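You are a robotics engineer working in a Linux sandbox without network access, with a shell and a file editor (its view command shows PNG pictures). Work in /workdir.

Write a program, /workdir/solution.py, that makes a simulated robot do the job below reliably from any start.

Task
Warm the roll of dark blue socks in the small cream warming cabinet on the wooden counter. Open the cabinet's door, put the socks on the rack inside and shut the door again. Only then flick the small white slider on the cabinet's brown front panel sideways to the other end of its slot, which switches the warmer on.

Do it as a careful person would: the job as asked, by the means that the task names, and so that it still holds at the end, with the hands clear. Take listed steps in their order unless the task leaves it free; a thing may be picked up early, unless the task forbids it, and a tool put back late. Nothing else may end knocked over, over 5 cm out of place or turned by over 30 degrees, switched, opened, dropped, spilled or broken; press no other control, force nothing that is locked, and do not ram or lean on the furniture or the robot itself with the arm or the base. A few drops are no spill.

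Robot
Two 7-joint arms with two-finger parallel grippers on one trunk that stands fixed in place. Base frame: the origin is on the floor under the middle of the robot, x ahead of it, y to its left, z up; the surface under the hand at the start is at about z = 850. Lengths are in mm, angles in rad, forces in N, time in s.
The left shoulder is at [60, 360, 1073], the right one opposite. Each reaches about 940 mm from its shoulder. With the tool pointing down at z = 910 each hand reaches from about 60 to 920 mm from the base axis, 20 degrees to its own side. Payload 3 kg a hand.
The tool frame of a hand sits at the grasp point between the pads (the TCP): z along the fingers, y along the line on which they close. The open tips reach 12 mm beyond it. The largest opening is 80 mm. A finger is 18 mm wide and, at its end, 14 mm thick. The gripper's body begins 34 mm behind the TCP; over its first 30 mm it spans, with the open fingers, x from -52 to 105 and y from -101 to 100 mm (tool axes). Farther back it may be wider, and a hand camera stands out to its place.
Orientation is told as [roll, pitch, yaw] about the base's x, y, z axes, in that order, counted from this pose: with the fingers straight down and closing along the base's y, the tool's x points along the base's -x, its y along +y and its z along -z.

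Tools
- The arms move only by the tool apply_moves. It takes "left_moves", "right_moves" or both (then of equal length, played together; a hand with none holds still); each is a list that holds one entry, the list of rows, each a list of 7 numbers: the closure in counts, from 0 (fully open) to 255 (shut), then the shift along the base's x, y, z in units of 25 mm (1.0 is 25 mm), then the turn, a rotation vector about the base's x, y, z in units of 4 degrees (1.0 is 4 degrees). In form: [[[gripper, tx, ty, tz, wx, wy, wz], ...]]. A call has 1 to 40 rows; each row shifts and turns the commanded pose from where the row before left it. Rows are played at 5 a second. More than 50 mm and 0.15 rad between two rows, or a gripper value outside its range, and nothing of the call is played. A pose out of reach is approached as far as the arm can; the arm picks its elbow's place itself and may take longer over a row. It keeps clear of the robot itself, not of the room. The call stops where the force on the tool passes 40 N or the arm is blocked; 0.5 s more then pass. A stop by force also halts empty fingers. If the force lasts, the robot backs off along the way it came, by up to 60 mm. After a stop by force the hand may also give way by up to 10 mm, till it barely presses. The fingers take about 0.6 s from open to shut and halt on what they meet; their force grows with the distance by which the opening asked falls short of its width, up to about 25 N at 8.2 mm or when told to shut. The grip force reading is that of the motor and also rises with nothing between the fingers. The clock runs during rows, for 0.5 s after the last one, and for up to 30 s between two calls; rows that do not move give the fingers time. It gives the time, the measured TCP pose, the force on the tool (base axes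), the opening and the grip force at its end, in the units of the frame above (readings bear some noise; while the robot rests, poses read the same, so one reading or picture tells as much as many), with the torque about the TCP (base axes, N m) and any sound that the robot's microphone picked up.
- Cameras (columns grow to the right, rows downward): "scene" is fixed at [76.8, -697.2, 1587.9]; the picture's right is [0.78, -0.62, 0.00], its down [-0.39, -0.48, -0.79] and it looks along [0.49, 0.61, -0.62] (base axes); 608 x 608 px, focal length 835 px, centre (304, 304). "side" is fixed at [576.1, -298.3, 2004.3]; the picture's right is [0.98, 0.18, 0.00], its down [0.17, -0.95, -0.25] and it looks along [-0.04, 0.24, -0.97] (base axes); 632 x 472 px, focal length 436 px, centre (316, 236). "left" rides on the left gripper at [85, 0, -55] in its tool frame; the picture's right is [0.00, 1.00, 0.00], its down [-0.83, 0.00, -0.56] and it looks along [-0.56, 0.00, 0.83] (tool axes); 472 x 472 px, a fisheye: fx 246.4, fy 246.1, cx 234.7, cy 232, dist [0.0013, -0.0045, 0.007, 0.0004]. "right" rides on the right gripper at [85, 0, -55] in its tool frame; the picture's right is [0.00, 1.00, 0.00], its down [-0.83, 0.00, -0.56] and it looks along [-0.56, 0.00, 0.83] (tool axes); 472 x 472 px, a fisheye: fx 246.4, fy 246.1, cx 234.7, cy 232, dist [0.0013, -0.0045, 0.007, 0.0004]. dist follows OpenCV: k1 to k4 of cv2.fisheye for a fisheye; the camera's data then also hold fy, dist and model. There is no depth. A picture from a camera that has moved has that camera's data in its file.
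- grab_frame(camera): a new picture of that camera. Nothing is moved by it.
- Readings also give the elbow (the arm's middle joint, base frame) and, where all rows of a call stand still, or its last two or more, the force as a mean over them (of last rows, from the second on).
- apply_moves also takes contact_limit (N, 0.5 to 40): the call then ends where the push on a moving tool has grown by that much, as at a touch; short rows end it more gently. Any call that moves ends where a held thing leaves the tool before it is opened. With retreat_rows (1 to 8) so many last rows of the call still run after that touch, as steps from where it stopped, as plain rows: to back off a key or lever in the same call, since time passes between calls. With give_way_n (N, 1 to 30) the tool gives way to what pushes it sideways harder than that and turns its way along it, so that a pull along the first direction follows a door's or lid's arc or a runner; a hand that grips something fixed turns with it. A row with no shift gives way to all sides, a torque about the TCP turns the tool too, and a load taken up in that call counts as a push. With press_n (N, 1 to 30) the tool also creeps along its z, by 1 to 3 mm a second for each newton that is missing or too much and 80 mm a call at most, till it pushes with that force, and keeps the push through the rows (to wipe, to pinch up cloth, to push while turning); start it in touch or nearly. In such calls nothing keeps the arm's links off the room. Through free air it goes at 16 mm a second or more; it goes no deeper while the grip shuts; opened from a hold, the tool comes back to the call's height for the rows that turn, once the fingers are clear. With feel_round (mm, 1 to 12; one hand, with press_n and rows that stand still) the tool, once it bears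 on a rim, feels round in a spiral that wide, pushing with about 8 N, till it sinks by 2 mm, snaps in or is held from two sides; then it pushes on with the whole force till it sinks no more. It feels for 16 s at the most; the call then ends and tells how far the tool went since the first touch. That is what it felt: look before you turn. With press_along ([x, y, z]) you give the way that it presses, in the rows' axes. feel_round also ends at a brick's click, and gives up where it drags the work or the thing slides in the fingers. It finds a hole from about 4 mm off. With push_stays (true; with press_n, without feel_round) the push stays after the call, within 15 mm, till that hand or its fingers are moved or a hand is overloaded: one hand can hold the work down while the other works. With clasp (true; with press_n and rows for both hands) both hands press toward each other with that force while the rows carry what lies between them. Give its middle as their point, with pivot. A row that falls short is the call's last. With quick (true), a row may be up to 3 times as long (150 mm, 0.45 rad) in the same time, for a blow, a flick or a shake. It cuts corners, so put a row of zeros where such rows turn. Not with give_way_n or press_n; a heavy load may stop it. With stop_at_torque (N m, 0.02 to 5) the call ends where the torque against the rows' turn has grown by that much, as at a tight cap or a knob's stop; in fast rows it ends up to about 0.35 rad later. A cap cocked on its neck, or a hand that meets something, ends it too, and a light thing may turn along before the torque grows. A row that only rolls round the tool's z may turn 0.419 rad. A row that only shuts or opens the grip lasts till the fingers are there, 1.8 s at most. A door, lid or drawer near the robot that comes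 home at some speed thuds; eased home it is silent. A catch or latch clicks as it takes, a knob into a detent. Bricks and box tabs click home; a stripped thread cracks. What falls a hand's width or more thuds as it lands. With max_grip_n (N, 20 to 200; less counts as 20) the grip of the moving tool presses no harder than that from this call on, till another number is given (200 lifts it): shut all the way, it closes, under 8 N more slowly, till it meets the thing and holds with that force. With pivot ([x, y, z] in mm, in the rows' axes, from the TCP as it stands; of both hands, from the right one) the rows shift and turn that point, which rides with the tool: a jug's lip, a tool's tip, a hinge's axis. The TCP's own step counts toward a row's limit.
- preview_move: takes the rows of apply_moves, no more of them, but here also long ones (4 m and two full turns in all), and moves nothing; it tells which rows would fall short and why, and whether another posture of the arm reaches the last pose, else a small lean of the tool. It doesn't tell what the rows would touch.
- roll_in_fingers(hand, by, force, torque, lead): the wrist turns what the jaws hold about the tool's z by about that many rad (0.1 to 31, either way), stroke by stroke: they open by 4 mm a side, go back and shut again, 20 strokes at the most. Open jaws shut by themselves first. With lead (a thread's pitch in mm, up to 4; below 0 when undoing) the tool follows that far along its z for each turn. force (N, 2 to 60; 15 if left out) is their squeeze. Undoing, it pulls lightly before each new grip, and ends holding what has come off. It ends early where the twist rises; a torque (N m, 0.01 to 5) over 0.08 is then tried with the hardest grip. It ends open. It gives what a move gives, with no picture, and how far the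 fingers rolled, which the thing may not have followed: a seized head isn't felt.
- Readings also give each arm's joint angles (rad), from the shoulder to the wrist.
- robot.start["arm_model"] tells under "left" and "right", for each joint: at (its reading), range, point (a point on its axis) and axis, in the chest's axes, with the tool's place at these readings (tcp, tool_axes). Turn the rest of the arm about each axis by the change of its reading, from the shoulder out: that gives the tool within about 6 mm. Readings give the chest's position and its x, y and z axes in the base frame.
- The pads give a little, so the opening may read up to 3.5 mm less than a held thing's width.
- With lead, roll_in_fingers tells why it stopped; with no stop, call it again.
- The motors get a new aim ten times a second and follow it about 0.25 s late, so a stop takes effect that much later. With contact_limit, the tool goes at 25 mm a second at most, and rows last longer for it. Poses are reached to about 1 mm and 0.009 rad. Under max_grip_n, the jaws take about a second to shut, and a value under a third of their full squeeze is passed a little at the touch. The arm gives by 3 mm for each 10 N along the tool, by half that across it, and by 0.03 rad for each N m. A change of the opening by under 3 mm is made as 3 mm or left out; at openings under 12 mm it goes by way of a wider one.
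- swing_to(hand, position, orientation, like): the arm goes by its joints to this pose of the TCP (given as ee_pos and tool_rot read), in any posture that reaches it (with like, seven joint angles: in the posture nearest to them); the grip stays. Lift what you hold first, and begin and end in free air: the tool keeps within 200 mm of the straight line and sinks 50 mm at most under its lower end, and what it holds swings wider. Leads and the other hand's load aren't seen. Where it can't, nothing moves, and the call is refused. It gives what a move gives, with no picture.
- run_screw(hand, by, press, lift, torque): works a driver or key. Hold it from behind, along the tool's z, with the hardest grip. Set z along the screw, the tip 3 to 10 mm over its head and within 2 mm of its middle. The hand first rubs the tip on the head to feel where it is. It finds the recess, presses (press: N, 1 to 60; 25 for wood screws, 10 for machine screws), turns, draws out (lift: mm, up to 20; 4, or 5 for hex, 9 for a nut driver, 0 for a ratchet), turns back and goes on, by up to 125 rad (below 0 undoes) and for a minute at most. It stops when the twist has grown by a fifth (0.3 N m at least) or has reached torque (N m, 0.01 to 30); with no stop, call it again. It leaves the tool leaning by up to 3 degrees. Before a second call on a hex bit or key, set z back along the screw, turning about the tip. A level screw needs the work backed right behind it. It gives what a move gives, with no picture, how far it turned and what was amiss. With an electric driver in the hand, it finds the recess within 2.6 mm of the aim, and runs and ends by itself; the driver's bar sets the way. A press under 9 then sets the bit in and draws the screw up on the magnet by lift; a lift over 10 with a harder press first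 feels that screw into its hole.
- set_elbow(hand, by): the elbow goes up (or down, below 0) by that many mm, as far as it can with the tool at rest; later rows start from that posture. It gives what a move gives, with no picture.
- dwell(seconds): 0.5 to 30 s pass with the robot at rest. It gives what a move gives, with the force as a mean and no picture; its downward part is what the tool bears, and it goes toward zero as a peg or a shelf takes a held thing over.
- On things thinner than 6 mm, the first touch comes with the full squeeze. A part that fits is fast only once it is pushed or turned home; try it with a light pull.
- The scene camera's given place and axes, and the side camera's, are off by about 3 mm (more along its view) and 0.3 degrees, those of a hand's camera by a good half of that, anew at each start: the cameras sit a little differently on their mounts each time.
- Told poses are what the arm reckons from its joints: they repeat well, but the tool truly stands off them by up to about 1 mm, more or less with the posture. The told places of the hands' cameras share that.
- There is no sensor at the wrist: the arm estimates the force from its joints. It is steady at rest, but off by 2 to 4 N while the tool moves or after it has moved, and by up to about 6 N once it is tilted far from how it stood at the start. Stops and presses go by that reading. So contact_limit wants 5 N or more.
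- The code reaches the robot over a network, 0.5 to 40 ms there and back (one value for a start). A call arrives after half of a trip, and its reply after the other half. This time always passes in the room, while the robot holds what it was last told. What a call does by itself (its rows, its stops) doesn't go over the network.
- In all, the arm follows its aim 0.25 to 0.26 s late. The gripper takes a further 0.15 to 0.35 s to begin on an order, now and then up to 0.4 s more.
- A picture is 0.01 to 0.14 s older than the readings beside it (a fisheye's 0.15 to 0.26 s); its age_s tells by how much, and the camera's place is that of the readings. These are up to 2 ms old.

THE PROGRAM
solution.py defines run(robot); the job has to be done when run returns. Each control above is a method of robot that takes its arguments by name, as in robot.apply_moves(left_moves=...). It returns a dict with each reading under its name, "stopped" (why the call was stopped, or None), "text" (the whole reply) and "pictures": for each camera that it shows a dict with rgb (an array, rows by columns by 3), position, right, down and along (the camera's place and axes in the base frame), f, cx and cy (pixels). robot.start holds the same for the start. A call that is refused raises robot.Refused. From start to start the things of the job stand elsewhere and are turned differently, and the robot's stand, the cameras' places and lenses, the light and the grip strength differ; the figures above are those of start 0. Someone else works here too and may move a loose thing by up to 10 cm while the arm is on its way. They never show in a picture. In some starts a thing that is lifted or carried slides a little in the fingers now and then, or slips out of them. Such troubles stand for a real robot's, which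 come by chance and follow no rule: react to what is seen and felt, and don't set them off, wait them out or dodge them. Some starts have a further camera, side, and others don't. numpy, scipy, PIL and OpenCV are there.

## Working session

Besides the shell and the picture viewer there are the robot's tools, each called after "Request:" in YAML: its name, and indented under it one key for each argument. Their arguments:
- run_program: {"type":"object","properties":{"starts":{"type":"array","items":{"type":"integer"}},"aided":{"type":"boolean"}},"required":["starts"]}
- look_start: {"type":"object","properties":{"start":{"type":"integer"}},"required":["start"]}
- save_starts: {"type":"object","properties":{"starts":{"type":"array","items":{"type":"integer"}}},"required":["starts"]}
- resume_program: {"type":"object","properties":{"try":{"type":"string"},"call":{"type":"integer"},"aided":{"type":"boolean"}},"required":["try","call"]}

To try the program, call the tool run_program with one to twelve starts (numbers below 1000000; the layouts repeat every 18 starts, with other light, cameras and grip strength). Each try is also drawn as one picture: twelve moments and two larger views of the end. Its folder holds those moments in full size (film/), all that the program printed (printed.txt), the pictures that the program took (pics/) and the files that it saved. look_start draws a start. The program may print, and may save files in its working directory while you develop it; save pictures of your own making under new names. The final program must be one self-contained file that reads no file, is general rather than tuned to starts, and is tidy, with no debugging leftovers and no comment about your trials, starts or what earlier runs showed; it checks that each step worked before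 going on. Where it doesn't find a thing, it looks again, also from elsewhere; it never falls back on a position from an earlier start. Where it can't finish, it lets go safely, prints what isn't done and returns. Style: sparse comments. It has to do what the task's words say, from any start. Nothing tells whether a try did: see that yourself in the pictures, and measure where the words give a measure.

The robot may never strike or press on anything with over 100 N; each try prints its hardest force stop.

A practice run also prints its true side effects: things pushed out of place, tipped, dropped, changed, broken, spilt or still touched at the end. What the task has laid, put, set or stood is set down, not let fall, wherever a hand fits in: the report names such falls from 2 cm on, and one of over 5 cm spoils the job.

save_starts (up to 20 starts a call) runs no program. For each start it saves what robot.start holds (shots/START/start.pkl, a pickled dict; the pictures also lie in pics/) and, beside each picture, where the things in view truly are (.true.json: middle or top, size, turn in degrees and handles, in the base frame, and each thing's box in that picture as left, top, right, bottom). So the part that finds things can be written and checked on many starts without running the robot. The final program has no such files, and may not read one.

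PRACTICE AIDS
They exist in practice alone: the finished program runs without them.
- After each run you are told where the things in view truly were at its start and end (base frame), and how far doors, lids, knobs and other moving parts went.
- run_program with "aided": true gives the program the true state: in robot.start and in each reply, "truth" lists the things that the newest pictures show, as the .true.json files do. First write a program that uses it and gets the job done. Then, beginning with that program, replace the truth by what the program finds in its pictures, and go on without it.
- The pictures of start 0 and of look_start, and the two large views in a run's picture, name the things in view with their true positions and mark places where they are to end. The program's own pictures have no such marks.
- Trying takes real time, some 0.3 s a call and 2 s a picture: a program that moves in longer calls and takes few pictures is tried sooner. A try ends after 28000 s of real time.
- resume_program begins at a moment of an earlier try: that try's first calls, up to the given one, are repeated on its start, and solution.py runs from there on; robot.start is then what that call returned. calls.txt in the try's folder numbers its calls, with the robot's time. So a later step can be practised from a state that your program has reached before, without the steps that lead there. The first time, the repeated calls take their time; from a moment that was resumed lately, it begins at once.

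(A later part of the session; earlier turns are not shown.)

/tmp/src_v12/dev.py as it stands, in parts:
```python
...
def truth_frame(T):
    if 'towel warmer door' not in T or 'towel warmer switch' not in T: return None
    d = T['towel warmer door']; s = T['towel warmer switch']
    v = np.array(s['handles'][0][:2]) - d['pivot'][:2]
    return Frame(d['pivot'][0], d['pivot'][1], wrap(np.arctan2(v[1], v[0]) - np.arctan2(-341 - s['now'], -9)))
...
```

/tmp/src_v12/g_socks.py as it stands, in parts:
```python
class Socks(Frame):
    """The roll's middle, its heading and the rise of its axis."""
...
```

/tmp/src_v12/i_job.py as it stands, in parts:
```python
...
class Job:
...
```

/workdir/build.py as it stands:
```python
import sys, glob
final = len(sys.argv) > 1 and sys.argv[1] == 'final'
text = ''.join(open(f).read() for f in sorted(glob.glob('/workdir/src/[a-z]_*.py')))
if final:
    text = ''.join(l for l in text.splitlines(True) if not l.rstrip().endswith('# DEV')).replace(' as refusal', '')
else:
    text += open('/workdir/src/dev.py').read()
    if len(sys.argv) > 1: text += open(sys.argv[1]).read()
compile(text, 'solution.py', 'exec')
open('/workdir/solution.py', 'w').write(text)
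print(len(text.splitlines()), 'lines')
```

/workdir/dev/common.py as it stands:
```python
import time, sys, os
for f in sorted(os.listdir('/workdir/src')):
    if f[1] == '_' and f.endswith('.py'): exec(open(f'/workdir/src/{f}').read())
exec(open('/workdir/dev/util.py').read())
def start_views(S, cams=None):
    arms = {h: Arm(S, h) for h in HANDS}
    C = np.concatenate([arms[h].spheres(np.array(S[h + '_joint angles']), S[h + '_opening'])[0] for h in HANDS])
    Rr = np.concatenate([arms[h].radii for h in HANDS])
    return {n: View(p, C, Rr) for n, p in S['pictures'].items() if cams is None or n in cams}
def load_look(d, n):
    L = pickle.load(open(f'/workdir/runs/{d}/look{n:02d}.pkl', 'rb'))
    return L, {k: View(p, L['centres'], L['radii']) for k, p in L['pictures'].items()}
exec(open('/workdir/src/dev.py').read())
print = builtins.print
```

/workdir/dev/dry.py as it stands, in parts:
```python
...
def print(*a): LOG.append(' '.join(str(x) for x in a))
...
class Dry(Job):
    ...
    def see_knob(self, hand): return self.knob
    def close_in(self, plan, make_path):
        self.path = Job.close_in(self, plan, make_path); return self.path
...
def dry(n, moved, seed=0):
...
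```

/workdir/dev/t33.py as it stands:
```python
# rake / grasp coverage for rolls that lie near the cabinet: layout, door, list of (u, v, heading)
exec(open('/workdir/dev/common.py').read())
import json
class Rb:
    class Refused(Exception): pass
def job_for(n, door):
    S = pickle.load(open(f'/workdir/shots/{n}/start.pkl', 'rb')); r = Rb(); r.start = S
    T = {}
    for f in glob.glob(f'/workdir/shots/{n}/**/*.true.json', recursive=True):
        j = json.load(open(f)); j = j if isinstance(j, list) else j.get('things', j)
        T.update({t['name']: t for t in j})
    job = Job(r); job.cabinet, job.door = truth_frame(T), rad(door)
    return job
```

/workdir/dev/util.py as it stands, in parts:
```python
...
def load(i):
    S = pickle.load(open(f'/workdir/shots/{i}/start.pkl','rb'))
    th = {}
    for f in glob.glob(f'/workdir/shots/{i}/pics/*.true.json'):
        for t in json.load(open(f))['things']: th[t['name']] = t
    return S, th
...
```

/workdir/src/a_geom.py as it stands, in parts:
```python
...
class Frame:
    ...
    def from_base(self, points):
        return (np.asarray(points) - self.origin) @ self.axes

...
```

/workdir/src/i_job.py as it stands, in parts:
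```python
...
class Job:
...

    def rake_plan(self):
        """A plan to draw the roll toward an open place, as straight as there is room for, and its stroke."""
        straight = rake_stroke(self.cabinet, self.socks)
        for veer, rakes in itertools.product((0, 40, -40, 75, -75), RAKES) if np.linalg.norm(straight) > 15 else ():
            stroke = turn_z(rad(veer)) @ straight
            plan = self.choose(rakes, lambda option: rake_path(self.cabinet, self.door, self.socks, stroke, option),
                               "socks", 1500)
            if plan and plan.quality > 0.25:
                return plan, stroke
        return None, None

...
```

```bash
cd /workdir; cat /tmp/bash_jobs.1000/ed1a7aa238e9/rc 2>/dev/null; wc -l /tmp/a.txt /tmp/b.txt; sed "s/'ROUTE \(left\|right\) 42 None',\? \?//g; s/ \[\]//" /tmp/a.txt | cut -c1-170
```

```text
  75 /tmp/a.txt
  55 /tmp/b.txt
 130 total
0 0 ok plans 4 follow min 0.73 rest min 109.0 end near 719  11 s
1 1 ok plans 7 follow min 0.73 rest min 121.0 end near 387  20 s
2 2 ok plans 5 follow min 0.73 rest min 121.0 end near 367  15 s
3 3 ok plans 4 follow min 0.72 rest min 109.0 end near 382  9 s
4 4 ok plans 4 follow min 0.73 rest min 116.0 end near 478  10 s
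5 5 ok plans 4 follow min 0.73 rest min 111.0 end near 632  13 s
6 6 ok plans 7 follow min 0.73 rest min 108.0 end near 488  23 s
7 7 ok plans 7 follow min 0.73 rest min 110.0 end near 675  14 s
8 8 ok plans 4 follow min 0.69 rest min 114.0 end near 585  10 s
9 9 ok plans 4 follow min 0.73 rest min 111.0 end near 505  9 s
10 10 ok plans 4 follow min 0.73 rest min 108.0 end near 591  10 s
11 11 ok plans 4 follow min 0.73 rest min 109.0 end near 445  13 s
12 12 ok plans 4 follow min 0.73 rest min 119.0 end near 633  13 s
13 13 ok plans 4 follow min 0.6 rest min 111.0 end near 561  11 s
14 14 ok plans 4 follow min 0.72 rest min 114.0 end near 585  11 s
15 15 ok plans 4 follow min 0.73 rest min 109.0 end near 672  11 s
16 16 ok plans 4 follow min 0.73 rest min 111.0 end near 552  9 s
17 17 ok plans 4 follow min 0.73 rest min 121.0 end near 387  12 s
18 0 ok plans 4 follow min 0.73 rest min 110.0 end near 505  12 s
19 1 ok plans 7 follow min 0.73 rest min 121.0 end near 387  20 s
20 2 ok plans 5 follow min 0.73 rest min 120.0 end near 508  14 s
21 3 ok plans 4 follow min 0.68 rest min 109.0 end near 719  11 s
22 4 ok plans 4 follow min 0.73 rest min 118.0 end near 478 14 s
23 5 ok plans 4 follow min 0.73 rest min 110.0 end near 633  13 s
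24 6 ok plans 7 follow min 0.73 rest min 108.0 end near 488  23 s
25 7 ok plans 7 follow min 0.73 rest min 107.0 end near 675  21 s
26 8 ok plans 4 follow min 0.71 rest min 114.0 end near 585  10 s
27 9 ok plans 4 follow min 0.73 rest min 111.0 end near 552  9 s
28 10 ok plans 4 follow min 0.73 rest min 108.0 end near 548  9 s
29 11 ok plans 4 follow min 0.73 rest min 109.0 end near 445  13 s
30 12 ok plans 4 follow min 0.73 rest min 120.0 end near 632  14 s
31 13 ok plans 7 follow min 0.6 rest min 113.0 end near 361  19 s
32 14 ok plans 4 follow min 0.72 rest min 114.0 end near 585  10 s
33 15 ok plans 4 follow min 0.73 rest min 110.0 end near 552  10 s
34 16 ok plans 4 follow min 0.73 rest min 109.0 end near 719  9 s
35 17 ok plans 4 follow min 0.73 rest min 122.0 end near 387  12 s
36 0 ok plans 4 follow min 0.73 rest min 109.0 end near 719  10 s
37 1 ok plans 7 follow min 0.73 rest min 122.0 end near 387  17 s
38 2 ok plans 5 follow min 0.73 rest min 121.0 end near 367  14 s
39 3 ok plans 4 follow min 0.71 rest min 111.0 end near 552  9 s
40 4 ok plans 4 follow min 0.73 rest min 93.0 end near 478 19 s
41 5 ok plans 4 follow min 0.73 rest min 110.0 end near 632  11 s
42 6 ok plans 7 follow min 0.73 rest min 108.0 end near 488  23 s
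43 7 ok plans 7 follow min 0.73 rest min 107.0 end near 675  22 s
44 8 ok plans 4 follow min 0.72 rest min 114.0 end near 585  11 s
45 9 ok plans 4 follow min 0.73 rest min 109.0 end near 719  10 s
46 10 ok plans 4 follow min 0.73 rest min 108.0 end near 591  10 s
47 11 ok plans 4 follow min 0.73 rest min 109.0 end near 445  10 s
48 12 ok plans 4 follow min 0.73 rest min 119.0 end near 633  14 s
49 13 ok plans 7 follow min 0.59 rest min 113.0 end near 361  20 s
50 14 ok plans 4 follow min 0.73 rest min 114.0 end near 585  10 s
51 15 ok plans 4 follow min 0.73 rest min 110.0 end near 505  10 s
52 16 ok plans 4 follow min 0.73 rest min 111.0 end near 551  8 s
53 17 ok plans 4 follow min 0.73 rest min 122.0 end near 387  9 s
54 0 ok plans 4 follow min 0.73 rest min 109.0 end near 672  7 s
55 1 ok plans 7 follow min 0.73 rest min 122.0 end near 399  14 s
56 2 ok plans 5 follow min 0.73 rest min 121.0 end near 367  9 s
57 3 ok plans 4 follow min 0.72 rest min 109.0 end near 719  8 s
58 4 ok plans 4 follow min 0.73 rest min 116.0 end near 478 12 s
59 5 ok plans 4 follow min 0.73 rest min 110.0 end near 632  10 s
60 6 ok plans 7 follow min 0.73 rest min 108.0 end near 488  23 s
61 7 ok plans 7 follow min 0.73 rest min 107.0 end near 525  21 s
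62 8 ok plans 4 follow min 0.63 rest min 114.0 end near 585  11 s
63 9 ok plans 4 follow min 0.73 rest min 109.0 end near 719  10 s
64 10 ok plans 4 follow min 0.73 rest min 108.0 end near 591  10 s
65 11 ok plans 4 follow min 0.73 rest min 110.0 end near 445  14 s
66 12 ok plans 4 follow min 0.73 rest min 119.0 end near 632  13 s
67 13 ok plans 7 follow min 0.6 rest min 113.0 end near 361  20 s
68 14 ok plans 4 follow min 0.7 rest min 114.0 end near 585  10 s
69 15 ok plans 4 follow min 0.73 rest min 109.0 end near 672  10 s
70 16 ok plans 4 follow min 0.73 rest min 109.0 end near 719  9 s
71 17 ok plans 4 follow min 0.73 rest min 122.0 end near 387  12 s
76 4 ok plans 4 follow min 0.73 rest min 75.0 end near 477 16 s
94 4 ok plans 4 follow min 0.73 rest min 116.0 end near 478 12 s
112 4 ok plans 4 follow min 0.73 rest min 75.0 end near 478 15 s
```

```bash
cd /workdir && sleep 420; wc -l /tmp/b.txt; sed "s/'ROUTE \(left\|right\) 42 None',\? \?//g; s/ \[\]//" /tmp/b.txt | awk '$3!="ok" || $5>8 || $8<0.4 || /\[/' | cut -c1-220
```

```text
75 /tmp/b.txt
1 1 ok plans 15 follow min 0.54 rest min 120.0 end near 387  43 s
7 7 ok plans 10 follow min 0.73 rest min 108.0 end near 400  28 s
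19 1 ok plans 10 follow min 0.73 rest min 118.0 end near 387  26 s
24 6 ok plans 10 follow min 0.73 rest min 109.0 end near 591  36 s
25 7 ok plans 10 follow min 0.73 rest min 108.0 end near 400  27 s
37 1 ok plans 10 follow min 0.73 rest min 114.0 end near 449  25 s
40 4 ok plans 5 follow min 0.73 rest min 76.0 end near 478 ['ROUTE right 28 None', ] 26 s
42 6 ok plans 10 follow min 0.73 rest min 109.0 end near 803  30 s
43 7 ok plans 10 follow min 0.73 rest min 111.0 end near 400  26 s
46 10 FAILED the socks could not be put on the rack plans 173 follow min 0.8 rest min 125.0 end near 431  331 s
60 6 ok plans 10 follow min 0.73 rest min 109.0 end near 351  32 s
61 7 ok plans 10 follow min 0.73 rest min 108.0 end near 400  27 s
63 9 ok plans 13 follow min 0.39 rest min 110.0 end near 382  33 s
```

```bash
cd /workdir && grep -v "^ SW" /tmp/dry46.log | cut -c1-130 | sed -n 1,48p; cat > /tmp/q.py <<'EOF'
exec(open('/workdir/dev/t33.py').read())
n = 46
T = {}
for f in glob.glob(f'/workdir/shots/{n}/**/*.true.json', recursive=True):
    j = json.load(open(f)); j = j if isinstance(j, list) else j.get('things', j); T.update({t['name']: t for t in j})
r = np.random.default_rng(n + 1); C = truth_frame(T); r.normal(0, 1.5, 2), r.normal(0, 0.003); t = T['rolled socks']
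while True:
    a = r.uniform(0, 6.28); nudge = r.uniform(50, 100) * np.array([np.cos(a), np.sin(a), 0]); u, v, _ = C.from_base(t['centre'] + nudge)
    if -150 < u < 100 and v < -450: break
print(C.from_base(t['centre']), u, v, t['yaw'] - np.degrees(C.yaw), C.origin, np.degrees(C.yaw))
EOF
python3 /tmp/q.py
```

```text
STEP survey
STEP open_door
PLAN handle ('left', (-20, 0, 60, False), 1.0, '[ 1.83  1.08 -1.37  2.05  2.35  0.43 -1.35]')
REST right 9 135.0
ROUTE right 42 2
ROUTE left 42 3
FOLLOW 1.0
STEP load_socks
PLAN socks ('right', (0, 0, -72.0, -220, -155), 0.73, '[ 0.07  0.03  0.31  2.42 -1.64  0.6  -0.94]')
REST left 0 140.0
ROUTE right 42 2
PLAN socks None
PLAN socks ('left', (0, 0, -72.0, -220, -155), 0.73, '[ 2.04  1.01 -1.3   2.29  0.78  0.13 -2.6 ]')
PLAN socks None
PLAN socks ('left', (0, -12, -72.0, -160, -155), 0.71, '[ 1.82  0.69 -1.18  2.12  2.57 -0.11  1.5 ]')
PLAN socks None
PLAN socks ('right', (0, 0, -92.0, -190, -155), 0.73, '[-0.81  0.49  1.19  2.2  -2.56  0.14 -1.09]')
PLAN socks None
PLAN socks None
PLAN socks ('right', (30, 35, False), 1.0, '[-0.26  0.44  0.54  2.03 -0.18  0.15 -0.17]')
REST left 0 140.0
ROUTE right 42 3
FOLLOW 1.06
PLAN socks None
PLAN socks ('left', (0, 12, -92.0, -190, -155), 0.73, '[ 2.04  1.01 -1.3   2.29  0.77  0.13 -2.59]')
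PLAN socks None
PLAN socks ('left', (0, -12, -72.0, -190, -155), 0.69, '[-1.32 -0.7   1.96  2.12  2.53 -0.11  1.54]')
PLAN socks None
PLAN socks ('right', (0, 0, -92.0, -190, -155), 0.73, '[-0.85  0.53  1.23  2.22 -2.49  0.17 -1.2 ]')
PLAN socks None
PLAN socks None
PLAN socks ('right', (45, 35, False), 1.0, '[-0.58  0.58  0.87  1.98 -0.23  0.27 -0.48]')
REST left 0 140.0
ROUTE right 42 2
FOLLOW 1.5
PLAN socks None
PLAN socks ('left', (0, 12, -72.0, -190, -155), 0.73, '[ 2.04  0.99 -1.3   2.3   0.72  0.12 -2.56]')
PLAN socks None
PLAN socks ('left', (0, -12, -72.0, -160, -155), 0.68, '[ 1.82  0.69 -1.18  2.11  2.58 -0.11  1.49]')
PLAN socks None
PLAN socks ('right', (0, 12, -72.0, -190, -155), 0.73, '[-0.93  0.63  1.29  2.25 -2.39  0.24 -1.39]')
PLAN socks None
PLAN socks None
PLAN socks ('right', (60, 35, False), 1.0, '[-0.71  0.73  1.04  1.89 -0.27  0.45 -0.76]')
REST left 0 140.0
ROUTE right 42 2
FOLLOW 1.5
PLAN socks None
[ -83. -521.  880.] -4.794047673746036 -461.37538663730413 -24.0 [732. 288.   0.] 0.0
```

```bash
cd /workdir && python3 - <<'EOF'
s = open('/workdir/dev/dry.py').read()
s = s.replace("    def close_in(", """    def rake_plan(self):
        plan, self.stroke = Job.rake_plan(self); return plan, self.stroke
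    def rake_socks(self):
        done = Job.rake_socks(self)
        if done: self.true_socks = Socks(*(self.true_socks.middle + 0.8 * self.stroke), self.true_socks.yaw)
        return done
    def close_in(""", 1)
open('/workdir/dev/dry.py', 'w').write(s)
EOF
cat dev/t9.py | head -20; (OMP_NUM_THREADS=1 python3 dev/dry.py -m 46 > /tmp/b.txt 2>&1 & OMP_NUM_THREADS=1 timeout 500 python3 dev/t9.py $(seq 54 71) 76 94 112 > /tmp/a.txt 2>&1; wait); cat /tmp/b.txt; cut -c1-150 /tmp/a.txt | head -90
```

```text
exec(open('/workdir/dev/common.py').read())
cams=sys.argv[3].split(',') if len(sys.argv)>3 else None
def err(f,cab): return np.r_[cab.from_base(f.to_base(HANDLE))[:2]-HANDLE[:2],np.degrees(wrap(f.yaw-cab.yaw))].round(1)
def report(j,what,f,d,a,s): print(i,what,err(f,cab),a,round(s,2),'%.1f'%(time.time()-t),flush=True)
for i in range(int(sys.argv[1]),int(sys.argv[2])):
    S,th=load(i); cab=Frame(*true_frame(th)); t=time.time(); V=list(start_views(S,cams).values())
    find_cabinet(V,locate_cabinet(V),80)
46 10 ok plans 14 follow min 0.73 rest min 108.0 end near 363  30 s
Traceback (most recent call last):
  File "/workdir/dev/t9.py", line 7, in <module>
    find_cabinet(V,locate_cabinet(V),80)
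    ~~~~~~~~~~~~^^^^^^^^^^^^^^^^^^^^^^^^
  File "<string>", line 149, in find_cabinet
  File "<string>", line 144, in fit_widely
  File "<string>", line 136, in fit_cabinet
  File "<string>", line 130, in residuals
  File "<string>", line 125, in misses
ValueError: need at least one array to concatenate
```

```bash
cd /workdir && (OMP_NUM_THREADS=1 python3 dev/t9.py 54 72 > /tmp/a.txt 2>&1 & OMP_NUM_THREADS=1 python3 dev/t9.py 54 72 scene,left,right > /tmp/b.txt 2>&1; wait); paste /tmp/a.txt /tmp/b.txt; python3 build.py final && awk 'length > 120 {print FILENAME": "FNR": "length}' solution.py
```

```text
54 fit3 [-3.4  0.2  0. ] 279 0.98 3.1	54 fit3 [-3.6  0.4  0. ] 245 0.97 2.4
55 fit3 [ 3.6 -0.7 -0.2] 246 0.97 3.1	55 fit3 [ 3.7 -1.5 -0.2] 176 0.96 2.1
56 fit3 [0.6 0.4 0.1] 320 0.96 3.0	56 fit3 [1.3 0.6 0.2] 257 0.97 2.2
57 fit3 [-2.   1.3 -0. ] 312 0.94 3.0	57 fit3 [-2.7  1.3  0.1] 213 0.94 2.0
58 fit3 [0.  0.9 0. ] 311 0.96 2.9	58 fit3 [-0.3  1.1 -0. ] 210 0.95 2.3
59 fit3 [-0.5  0.3 -0.2] 254 0.93 2.9	59 fit3 [-0.8 -0.3 -0.3] 222 0.94 2.3
60 fit3 [-0.5 -1.4  0. ] 295 0.94 3.0	60 fit3 [-0.2 -1.5  0.1] 209 0.92 2.3
61 fit3 [ 0.2  0.3 -0. ] 295 0.95 2.9	61 fit3 [ 0.   0.3 -0.1] 192 0.93 2.2
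62 fit3 [ 1.5  0.  -0.1] 312 0.99 2.9	62 fit3 [ 2.  -0.4 -0. ] 207 0.99 2.1
63 fit3 [-0.7  0.1 -0. ] 337 0.94 2.9	63 fit3 [-1.2 -0.  -0. ] 240 0.93 2.2
64 fit3 [1.6 0.4 0.2] 283 0.97 2.9	64 fit3 [1.7 0.5 0.2] 250 0.98 2.1
65 fit3 [-1.7 -0.7  0.1] 299 0.95 3.0	65 fit3 [-1.4 -0.8  0. ] 196 0.93 2.2
66 fit3 [ 0.2  1.6 -0. ] 304 0.95 2.8	66 fit3 [ 0.3  1.4 -0. ] 200 0.94 2.1
67 fit3 [ 0.9  1.5 -0.1] 231 0.98 3.0	67 fit3 [ 0.8  1.3 -0.1] 197 0.99 2.2
68 fit3 [-0.7 -0.2 -0.1] 363 0.98 3.0	68 fit3 [-0.6 -0.7  0. ] 259 0.98 2.3
69 fit3 [-1.7  0.2  0. ] 204 0.91 2.9	69 fit3 [-1.5 -0.2  0. ] 172 0.91 2.2
70 fit3 [ 0.4  2.1 -0.1] 335 0.97 2.8	70 fit3 [0.3 2.2 0.1] 232 0.97 2.2
71 fit3 [ 0.9 -3.9 -0.2] 295 0.97 2.9	71 fit3 [ 0.8 -4.2 -0.4] 197 0.96 2.3
1330 lines
```

Request:
run_program:
  starts: [112,117,118,119,120,121,122,123,124,125]

```text
start 112: the program ran to its end; ended at 196 s after 111 calls; force stops 0; side effects: none; picture: runs/025_start112/film.png
truly, at the start (base frame, mm): towel warmer door middle [676.0, -54.0, 971.0], turned to 0.0 degrees (shut 0.0, open 105.0); rolled socks middle [852.0, -389.0, 880.0], turned -171.0 degrees; towel warmer switch middle [797.0, -197.0, 960.0], slid to 0.0 (shut 0.0, open 14.0)
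truly, at the end (base frame, mm): towel warmer door middle [676.0, -54.0, 971.0], turned to 0.0 degrees (shut 0.0, open 105.0); towel warmer switch middle [807.0, -207.0, 960.0], slid to 14.0 (shut 0.0, open 14.0)
truly, parts that move: towel warmer door turns from 0 (shut) to 105 (open) degrees: 0 at the start, 0 to 90.7 on the way, 0 at the end; towel warmer switch slides from 0 (shut) to 14 (open) mm: 0 at the start, 0 to 14 on the way, 14 at the end; second linen door turns from 0 (shut) to 105 (open) degrees: 0 at the start, 0 to 0 on the way, 0 at the end; hanging peg turns from -35 (shut) to 35 (open) degrees: -0 at the start, -0 to -0 on the way, -0 at the end; sock frame peg turns from 0 (shut) to 30 (open) degrees: -0 at the start, -0 to -0 on the way, -0 at the end; hanging peg turns from -35 (shut) to 35 (open) degrees: -0 at the start, -0 to -0 on the way, -0 at the end; sock frame peg turns from 0 (shut) to 30 (open) degrees: -0 at the start, -0 to -0 on the way, -0 at the end; hanging peg turns from -35 (shut) to 35 (open) degrees: -0 at the start, -0 to -0 on the way, -0 at the end
Done: the socks are on the rack, the door is shut and the warmer is on.

start 117: the program ran to its end; ended at 244 s after 142 calls; force stops 0; side effects: none; picture: runs/025_start117/film.png
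truly, at the start (base frame, mm): towel warmer door middle [740.0, 84.0, 971.0], turned to 0.0 degrees (shut 0.0, open 105.0); rolled socks middle [792.0, -312.0, 880.0], turned -26.0 degrees; towel warmer switch middle [725.0, -103.0, 960.0], slid to 0.0 (shut 0.0, open 14.0); towel warmer middle [866.0, 45.0, 965.0], turned -90.0 degrees
truly, at the end (base frame, mm): towel warmer door middle [739.0, 84.0, 971.0], turned to 0.0 degrees (shut 0.0, open 105.0); towel warmer switch middle [724.0, -117.0, 960.0], slid to 14.0 (shut 0.0, open 14.0)
truly, parts that move: towel warmer door turns from 0 (shut) to 105 (open) degrees: 0 at the start, 0 to 90 on the way, 0 at the end; towel warmer switch slides from 0 (shut) to 14 (open) mm: 0 at the start, 0 to 14 on the way, 14 at the end; hanging peg turns from -35 (shut) to 35 (open) degrees: -0 at the start, -0 to -0 on the way, -0 at the end; sock frame peg turns from 0 (shut) to 30 (open) degrees: -0 at the start, -0 to -0 on the way, -0 at the end
Done: the socks are on the rack, the door is shut and the warmer is on.

start 118: the program ran to its end; ended at 190 s after 114 calls; force stops 0; side effects: none; picture: runs/025_start118/film.png
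truly, at the start (base frame, mm): towel warmer door middle [740.0, 134.0, 971.0], turned to 0.0 degrees (shut 0.0, open 105.0); rolled socks middle [649.0, -233.0, 880.0], turned -24.0 degrees; towel warmer switch middle [724.0, -53.0, 960.0], slid to 0.0 (shut 0.0, open 14.0); green hot towel middle [663.0, -463.0, 853.0], its own corners [[591.0, -374.0, 853.0], [575.0, -531.0, 853.0], [731.0, -549.0, 853.0], [747.0, -393.0, 853.0]], 100% lying open; towel warmer middle [866.0, 95.0, 965.0], turned -90.0 degrees
truly, at the end (base frame, mm): towel warmer door middle [740.0, 134.0, 971.0], turned to 0.0 degrees (shut 0.0, open 105.0); towel warmer switch middle [724.0, -67.0, 960.0], slid to 14.0 (shut 0.0, open 14.0); green hot towel middle [663.0, -463.0, 853.0], its own corners [[591.0, -374.0, 853.0], [575.0, -531.0, 853.0], [731.0, -549.0, 853.0], [747.0, -393.0, 853.0]], 100% lying open
truly, parts that move: towel warmer door turns from 0 (shut) to 105 (open) degrees: 0 at the start, 0 to 90.7 on the way, 0 at the end; towel warmer switch slides from 0 (shut) to 14 (open) mm: 0 at the start, 0 to 14 on the way, 14 at the end; second linen door turns from 0 (shut) to 105 (open) degrees: 0 at the start, 0 to 0 on the way, 0 at the end; hanging peg turns from -35 (shut) to 35 (open) degrees: -0 at the start, -0 to -0 on the way, -0 at the end; sock frame peg turns from 0 (shut) to 30 (open) degrees: -0 at the start, -0 to -0 on the way, -0 at the end; hanging peg turns from -35 (shut) to 35 (open) degrees: -0 at the start, -0 to -0 on the way, -0 at the end; sock frame peg turns from 0 (shut) to 30 (open) degrees: -0 at the start, -0 to -0 on the way, -0 at the end; hanging peg turns from -35 (shut) to 35 (open) degrees: -0 at the start, -0 to -0 on the way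, -0 at the end
Done: the socks are on the rack, the door is shut and the warmer is on.

start 119: the program ran to its end; ended at 196 s after 110 calls; force stops 0; side effects: none; picture: runs/025_start119/film.png
truly, at the start (base frame, mm): towel warmer door middle [840.0, 284.0, 971.0], turned to 0.0 degrees (shut 0.0, open 105.0); rolled socks middle [707.0, -96.0, 880.0], turned -65.0 degrees; towel warmer switch middle [825.0, 97.0, 960.0], slid to 0.0 (shut 0.0, open 14.0)
truly, at the end (base frame, mm): towel warmer door middle [840.0, 284.0, 971.0], turned to 0.0 degrees (shut 0.0, open 105.0); towel warmer switch middle [824.0, 83.0, 960.0], slid to 14.0 (shut 0.0, open 14.0)
truly, parts that move: towel warmer door turns from 0 (shut) to 105 (open) degrees: 0 at the start, 0 to 90.4 on the way, 0 at the end; towel warmer switch slides from 0 (shut) to 14 (open) mm: 0 at the start, 0 to 14 on the way, 14 at the end; second linen door turns from 0 (shut) to 105 (open) degrees: 0 at the start, 0 to 0 on the way, 0 at the end
Done: the socks are on the rack, the door is shut and the warmer is on.

start 120: the program ran to its end; ended at 197 s after 108 calls; force stops 0; side effects: none; picture: runs/025_start120/film.png
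truly, at the start (base frame, mm): towel warmer door middle [740.0, 184.0, 971.0], turned to 0.0 degrees (shut 0.0, open 105.0); rolled socks middle [600.0, -190.0, 880.0], turned -91.0 degrees; towel warmer switch middle [724.0, -3.0, 960.0], slid to 0.0 (shut 0.0, open 14.0); green hot towel middle [663.0, -413.0, 853.0], its own corners [[591.0, -324.0, 853.0], [575.0, -481.0, 853.0], [731.0, -499.0, 853.0], [747.0, -343.0, 853.0]], 100% lying open; rechargeable battery middle [840.0, -420.0, 874.0], turned 180.0 degrees; towel warmer middle [866.0, 145.0, 965.0], turned -90.0 degrees
truly, at the end (base frame, mm): towel warmer door middle [739.0, 184.0, 971.0], turned to 0.0 degrees (shut 0.0, open 105.0); towel warmer switch middle [724.0, -17.0, 960.0], slid to 14.0 (shut 0.0, open 14.0); green hot towel middle [663.0, -413.0, 853.0], its own corners [[591.0, -324.0, 853.0], [575.0, -481.0, 853.0], [731.0, -499.0, 853.0], [747.0, -343.0, 853.0]], 100% lying open; rinsing cup middle [670.0, -660.0, 894.0], turned 180.0 degrees
truly, parts that move: towel warmer door turns from 0 (shut) to 105 (open) degrees: 0 at the start, 0 to 90.3 on the way, 0 at the end; towel warmer switch slides from 0 (shut) to 14 (open) mm: 0 at the start, 0 to 14 on the way, 14 at the end; second linen door turns from 0 (shut) to 105 (open) degrees: 0 at the start, 0 to 0 on the way, 0 at the end
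Done: the socks are on the rack, the door is shut and the warmer is on.

start 121: the program ran to its end; ended at 201 s after 118 calls; force stops 0; side effects: none; picture: runs/025_start121/film.png
truly, at the start (base frame, mm): towel warmer door middle [393.0, 794.0, 971.0], turned to 0.0 degrees (shut 0.0, open 105.0); rolled socks middle [658.0, 450.0, 880.0], turned -54.0 degrees; towel warmer switch middle [514.0, 652.0, 960.0], slid to 0.0 (shut 0.0, open 14.0); towel warmer middle [510.0, 856.0, 965.0], turned -45.0 degrees
truly, at the end (base frame, mm): towel warmer door middle [393.0, 794.0, 971.0], turned to 0.0 degrees (shut 0.0, open 105.0); towel warmer switch middle [524.0, 642.0, 960.0], slid to 14.0 (shut 0.0, open 14.0)
truly, parts that move: towel warmer door turns from 0 (shut) to 105 (open) degrees: 0 at the start, 0 to 90.4 on the way, 0 at the end; towel warmer switch slides from 0 (shut) to 14 (open) mm: 0 at the start, 0 to 14 on the way, 14 at the end; second linen door turns from 0 (shut) to 105 (open) degrees: 0 at the start, 0 to 0 on the way, 0 at the end
Done: the socks are on the rack, the door is shut and the warmer is on.

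start 122: the program ran to its end; ended at 214 s after 132 calls; force stops 0; side effects: none; picture: runs/025_start122/film.png
truly, at the start (base frame, mm): towel warmer door middle [690.0, 434.0, 971.0], turned to 0.0 degrees (shut 0.0, open 105.0); rolled socks middle [576.0, 78.0, 880.0], turned 34.0 degrees; towel warmer switch middle [675.0, 247.0, 960.0], slid to 0.0 (shut 0.0, open 14.0); green hot towel middle [613.0, -163.0, 853.0], its own corners [[541.0, -74.0, 853.0], [525.0, -230.0, 853.0], [681.0, -249.0, 853.0], [697.0, -92.0, 853.0]], 100% lying open; rechargeable battery middle [790.0, -170.0, 874.0], turned -180.0 degrees
truly, at the end (base frame, mm): towel warmer door middle [690.0, 434.0, 971.0], turned to 0.0 degrees (shut 0.0, open 105.0); towel warmer switch middle [675.0, 233.0, 960.0], slid to 14.0 (shut 0.0, open 14.0); spray bottle trigger middle [600.0, -613.0, 1075.0], turned to -0.0 degrees (shut 0.0, open 20.0); spray bottle middle [600.0, -650.0, 985.0], turned -90.0 degrees
truly, parts that move: towel warmer door turns from 0 (shut) to 105 (open) degrees: 0 at the start, 0 to 90 on the way, 0 at the end; towel warmer switch slides from 0 (shut) to 14 (open) mm: 0 at the start, 0 to 14 on the way, 14 at the end; refill pump slides from 0 (shut) to 30 (open) mm: -0 at the start, -0 to -0 on the way, -0 at the end; spray bottle trigger turns from 0 (shut) to 20 (open) degrees: -0 at the start, -0 to -0 on the way, -0 at the end; second linen door turns from 0 (shut) to 105 (open) degrees: 0 at the start, 0 to 0 on the way, 0 at the end; first linen door turns from 0 (shut) to 105 (open) degrees: 0 at the start, 0 to 0 on the way, 0 at the end
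Done: the socks are on the rack, the door is shut and the warmer is on.

start 123: the program ran to its end; ended at 181 s after 103 calls; force stops 0; side effects: none; picture: runs/025_start123/film.png
truly, at the start (base frame, mm): towel warmer door middle [740.0, 84.0, 971.0], turned to 0.0 degrees (shut 0.0, open 105.0); rolled socks middle [618.0, -335.0, 880.0], turned 150.0 degrees; towel warmer switch middle [725.0, -103.0, 960.0], slid to 0.0 (shut 0.0, open 14.0); towel warmer middle [866.0, 45.0, 965.0], turned -90.0 degrees
truly, at the end (base frame, mm): towel warmer door middle [740.0, 84.0, 971.0], turned to 0.0 degrees (shut 0.0, open 105.0); towel warmer switch middle [725.0, -117.0, 960.0], slid to 14.0 (shut 0.0, open 14.0); green hot towel middle [663.0, -513.0, 853.0], its own corners [[591.0, -424.0, 853.0], [575.0, -580.0, 853.0], [731.0, -599.0, 853.0], [747.0, -442.0, 853.0]], 100% lying open
truly, parts that move: towel warmer door turns from 0 (shut) to 105 (open) degrees: 0 at the start, 0 to 90.3 on the way, 0 at the end; towel warmer switch slides from 0 (shut) to 14 (open) mm: 0 at the start, 0 to 14 on the way, 14 at the end; second linen door turns from 0 (shut) to 105 (open) degrees: 0 at the start, 0 to 0 on the way, 0 at the end
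Done: the socks are on the rack, the door is shut and the warmer is on.

start 124: the program ran to its end; ended at 197 s after 119 calls; force stops 0; side effects: none; picture: runs/025_start124/film.png
truly, at the start (base frame, mm): towel warmer door middle [740.0, 84.0, 971.0], turned to 0.0 degrees (shut 0.0, open 105.0); rolled socks middle [710.0, -316.0, 880.0], turned 10.0 degrees; towel warmer switch middle [725.0, -103.0, 960.0], slid to 0.0 (shut 0.0, open 14.0); towel warmer middle [866.0, 45.0, 965.0], turned -90.0 degrees; green hot towel middle [663.0, -513.0, 853.0], its own corners [[591.0, -424.0, 853.0], [575.0, -580.0, 853.0], [731.0, -599.0, 853.0], [747.0, -442.0, 853.0]], 100% lying open
truly, at the end (base frame, mm): towel warmer door middle [740.0, 84.0, 971.0], turned to 0.0 degrees (shut 0.0, open 105.0); towel warmer switch middle [725.0, -117.0, 960.0], slid to 14.0 (shut 0.0, open 14.0); green hot towel middle [663.0, -513.0, 853.0], its own corners [[591.0, -424.0, 853.0], [575.0, -580.0, 853.0], [731.0, -599.0, 853.0], [747.0, -442.0, 853.0]], 100% lying open
truly, parts that move: towel warmer door turns from 0 (shut) to 105 (open) degrees: 0 at the start, 0 to 90.4 on the way, 0 at the end; towel warmer switch slides from 0 (shut) to 14 (open) mm: 0 at the start, 0 to 14 on the way, 14 at the end; spray bottle trigger turns from 0 (shut) to 20 (open) degrees: -0 at the start, -0 to -0 on the way, -0 at the end; second linen door turns from 0 (shut) to 105 (open) degrees: 0 at the start, 0 to 0 on the way, 0 at the end
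Done: the socks are on the rack, the door is shut and the warmer is on.

start 125: the program ran to its end; ended at 171 s after 97 calls; force stops 0; side effects: none; picture: runs/025_start125/film.png
truly, at the start (base frame, mm): towel warmer door middle [865.0, -181.0, 971.0], turned to 0.0 degrees (shut 0.0, open 105.0); rolled socks middle [506.0, -328.0, 880.0], turned -62.0 degrees; towel warmer switch middle [722.0, -302.0, 960.0], slid to 0.0 (shut 0.0, open 14.0); green hot towel middle [389.0, -548.0, 853.0], its own corners [[401.0, -435.0, 853.0], [279.0, -534.0, 853.0], [376.0, -657.0, 853.0], [498.0, -558.0, 853.0]], 100% lying open; rechargeable battery middle [509.0, -679.0, 874.0], turned 135.0 degrees; battery charger middle [638.0, -666.0, 874.0], turned -135.0 degrees; towel warmer middle [927.0, -298.0, 965.0], turned -135.0 degrees; rechargeable battery middle [481.0, -707.0, 874.0], turned 135.0 degrees
truly, at the end (base frame, mm): towel warmer door middle [865.0, -181.0, 971.0], turned to 0.0 degrees (shut 0.0, open 105.0); towel warmer switch middle [712.0, -312.0, 960.0], slid to 14.0 (shut 0.0, open 14.0)
truly, parts that move: towel warmer door turns from 0 (shut) to 105 (open) degrees: 0 at the start, 0 to 89.9 on the way, 0 at the end; towel warmer switch slides from 0 (shut) to 14 (open) mm: 0 at the start, 0 to 14 on the way, 14 at the end; second linen door turns from 0 (shut) to 105 (open) degrees: 0 at the start, 0 to 0 on the way, 0 at the end
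Done: the socks are on the rack, the door is shut and the warmer is on.
```

```bash
cd /workdir && cp solution.py /tmp/final_v2.py && rm -rf /tmp/src_v13 && cp -r src /tmp/src_v13 && cat > dev/racks.py <<'EOF'
# montage: for each try, the hand camera's picture from the last look in which the roll shows
import sys, glob, numpy as np, cv2, os
tiles = []
for d in sorted(sum((glob.glob(f'/workdir/runs/{p}_*') for p in sys.argv[1:]), [])):
    best = None; pics = []
    for f in sorted(glob.glob(d + '/pics/*.png')):
        if 'left' not in f and 'right' not in f: continue
        im = cv2.imread(f); L = np.log(cv2.GaussianBlur(im, (0, 0), 1).astype(float) + 8)
        m = ((L[..., 0] - L[..., 1] > 0.3) & (L[..., 1] - L[..., 2] > 0.03))[90:380, 110:360]
        pics.append((int(os.path.basename(f)[:3]), m.sum(), f))
    seen = [p for p in pics if p[1] > 500]
    last = seen[-1][0]; n, _, f = max((p for p in seen if p[0] > last - 4), key=lambda p: p[1])
    im = cv2.imread(f)[40:400, 56:416]; im = (255 * (im / 255) ** 0.6).astype(np.uint8); im = cv2.resize(im, (300, 300), interpolation=cv2.INTER_AREA)
    cv2.putText(im, d.split('_')[-1] + ' ' + os.path.basename(f)[:-4], (4, 16), 0, 0.5, (0, 255, 255), 1); tiles.append(im)
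while len(tiles) % 5: tiles.append(np.zeros_like(tiles[0]))
cv2.imwrite('/workdir/pics/racks.png', np.vstack([np.hstack(tiles[i:i + 5]) for i in range(0, len(tiles), 5)]))
EOF
python3 dev/racks.py 025
```

```text
(no output)
```

View /workdir/pics/racks.png

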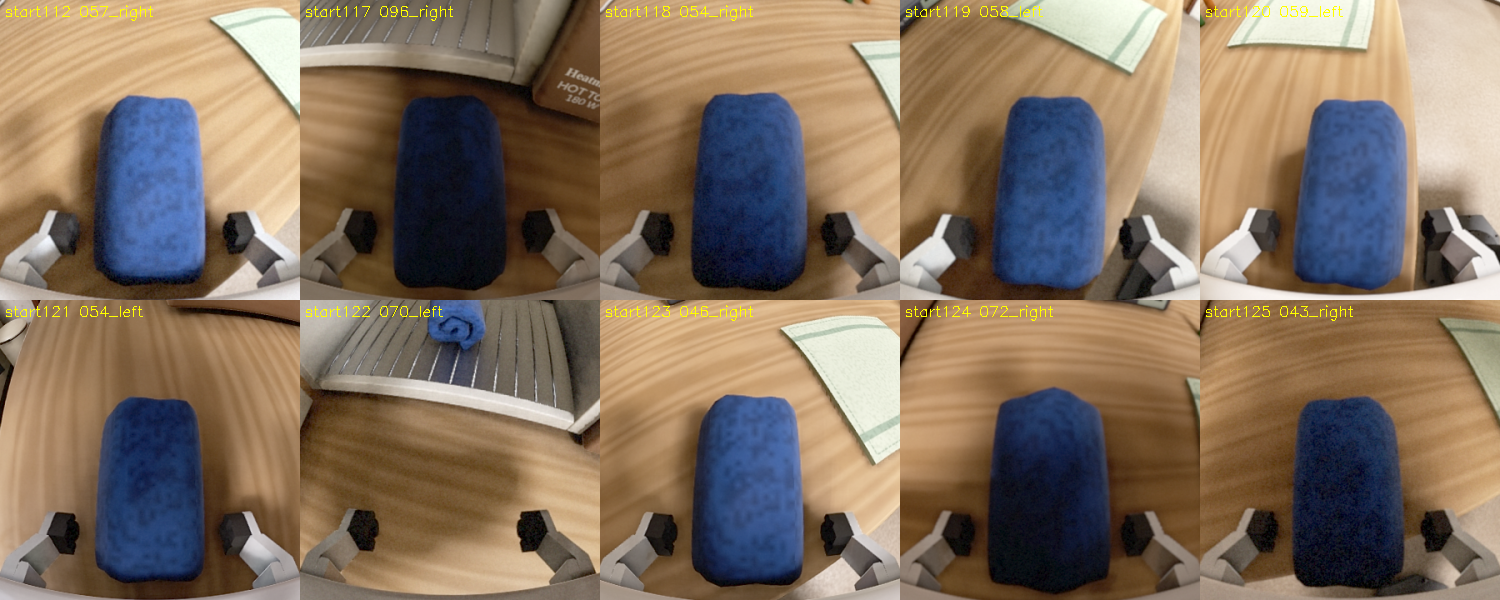

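```bash
cd /workdir && cat > dev/racks.py <<'EOF'
# montage: for each try, the loading hand's picture from the look after the last grip of the roll
import sys, glob, numpy as np, cv2, os
tiles = []
for d in sorted(sum((glob.glob(f'/workdir/runs/{p}_*') for p in sys.argv[1:]), [])):
    pics = []
    for f in sorted(glob.glob(d + '/pics/*.png')):
        if 'left' not in f and 'right' not in f: continue
        im = cv2.imread(f); L = np.log(cv2.GaussianBlur(im, (0, 0), 1).astype(float) + 8)
        m = ((L[..., 0] - L[..., 1] > 0.3) & (L[..., 1] - L[..., 2] > 0.03))[150:380, 150:320]
        pics.append((int(os.path.basename(f)[:3]), m.sum(), f))
    big = [p for p in pics if p[1] > 6000]
    if not big: continue
    n, _, g = big[-1]; f = next(p[2] for p in pics if p[0] > n and p[2][-8:] == g[-8:])
    im = cv2.imread(f)[0:300, 86:386]; im = (255 * (im / 255) ** 0.6).astype(np.uint8)
    cv2.putText(im, d.split('_')[-1] + ' ' + os.path.basename(f)[:-4], (4, 290), 0, 0.5, (0, 255, 255), 1); tiles.append(im)
while len(tiles) % 5: tiles.append(np.zeros_like(tiles[0]))
cv2.imwrite('/workdir/pics/racks.png', np.vstack([np.hstack(tiles[i:i + 5]) for i in range(0, len(tiles), 5)]))
EOF
python3 dev/racks.py 025
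```

```text
(no output)
```

View /workdir/pics/racks.png

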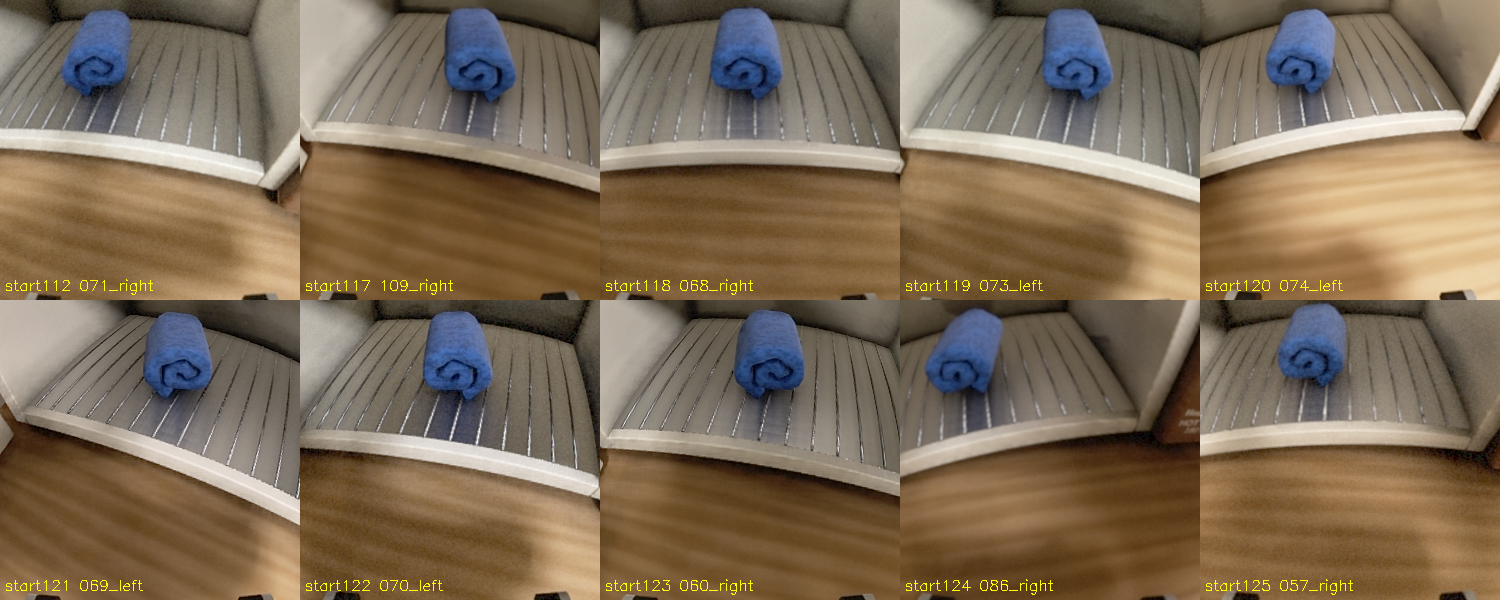

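```bash
cd /workdir; echo "saved without side:"; for d in shots/*; do ls $d/pics | grep -q side || echo -n "$d "; done; echo; echo "run without side:"; for d in runs/*; do [ -d $d/pics ] && (ls $d/pics | grep -q side || echo -n "$d "); done; echo
cat > dev/noside.py <<'EOF'

_run = run
class NoSide:
    def __init__(self, robot):
        self.r = robot; self.start = dict(robot.start)
        self.start['pictures'] = {k: v for k, v in robot.start['pictures'].items() if k != 'side'}
    def __getattr__(self, name): return getattr(self.r, name)
def run(robot): _run(NoSide(robot))
EOF
python3 build.py dev/noside.py
```

```text
saved without side:

run without side:

1403 lines
```

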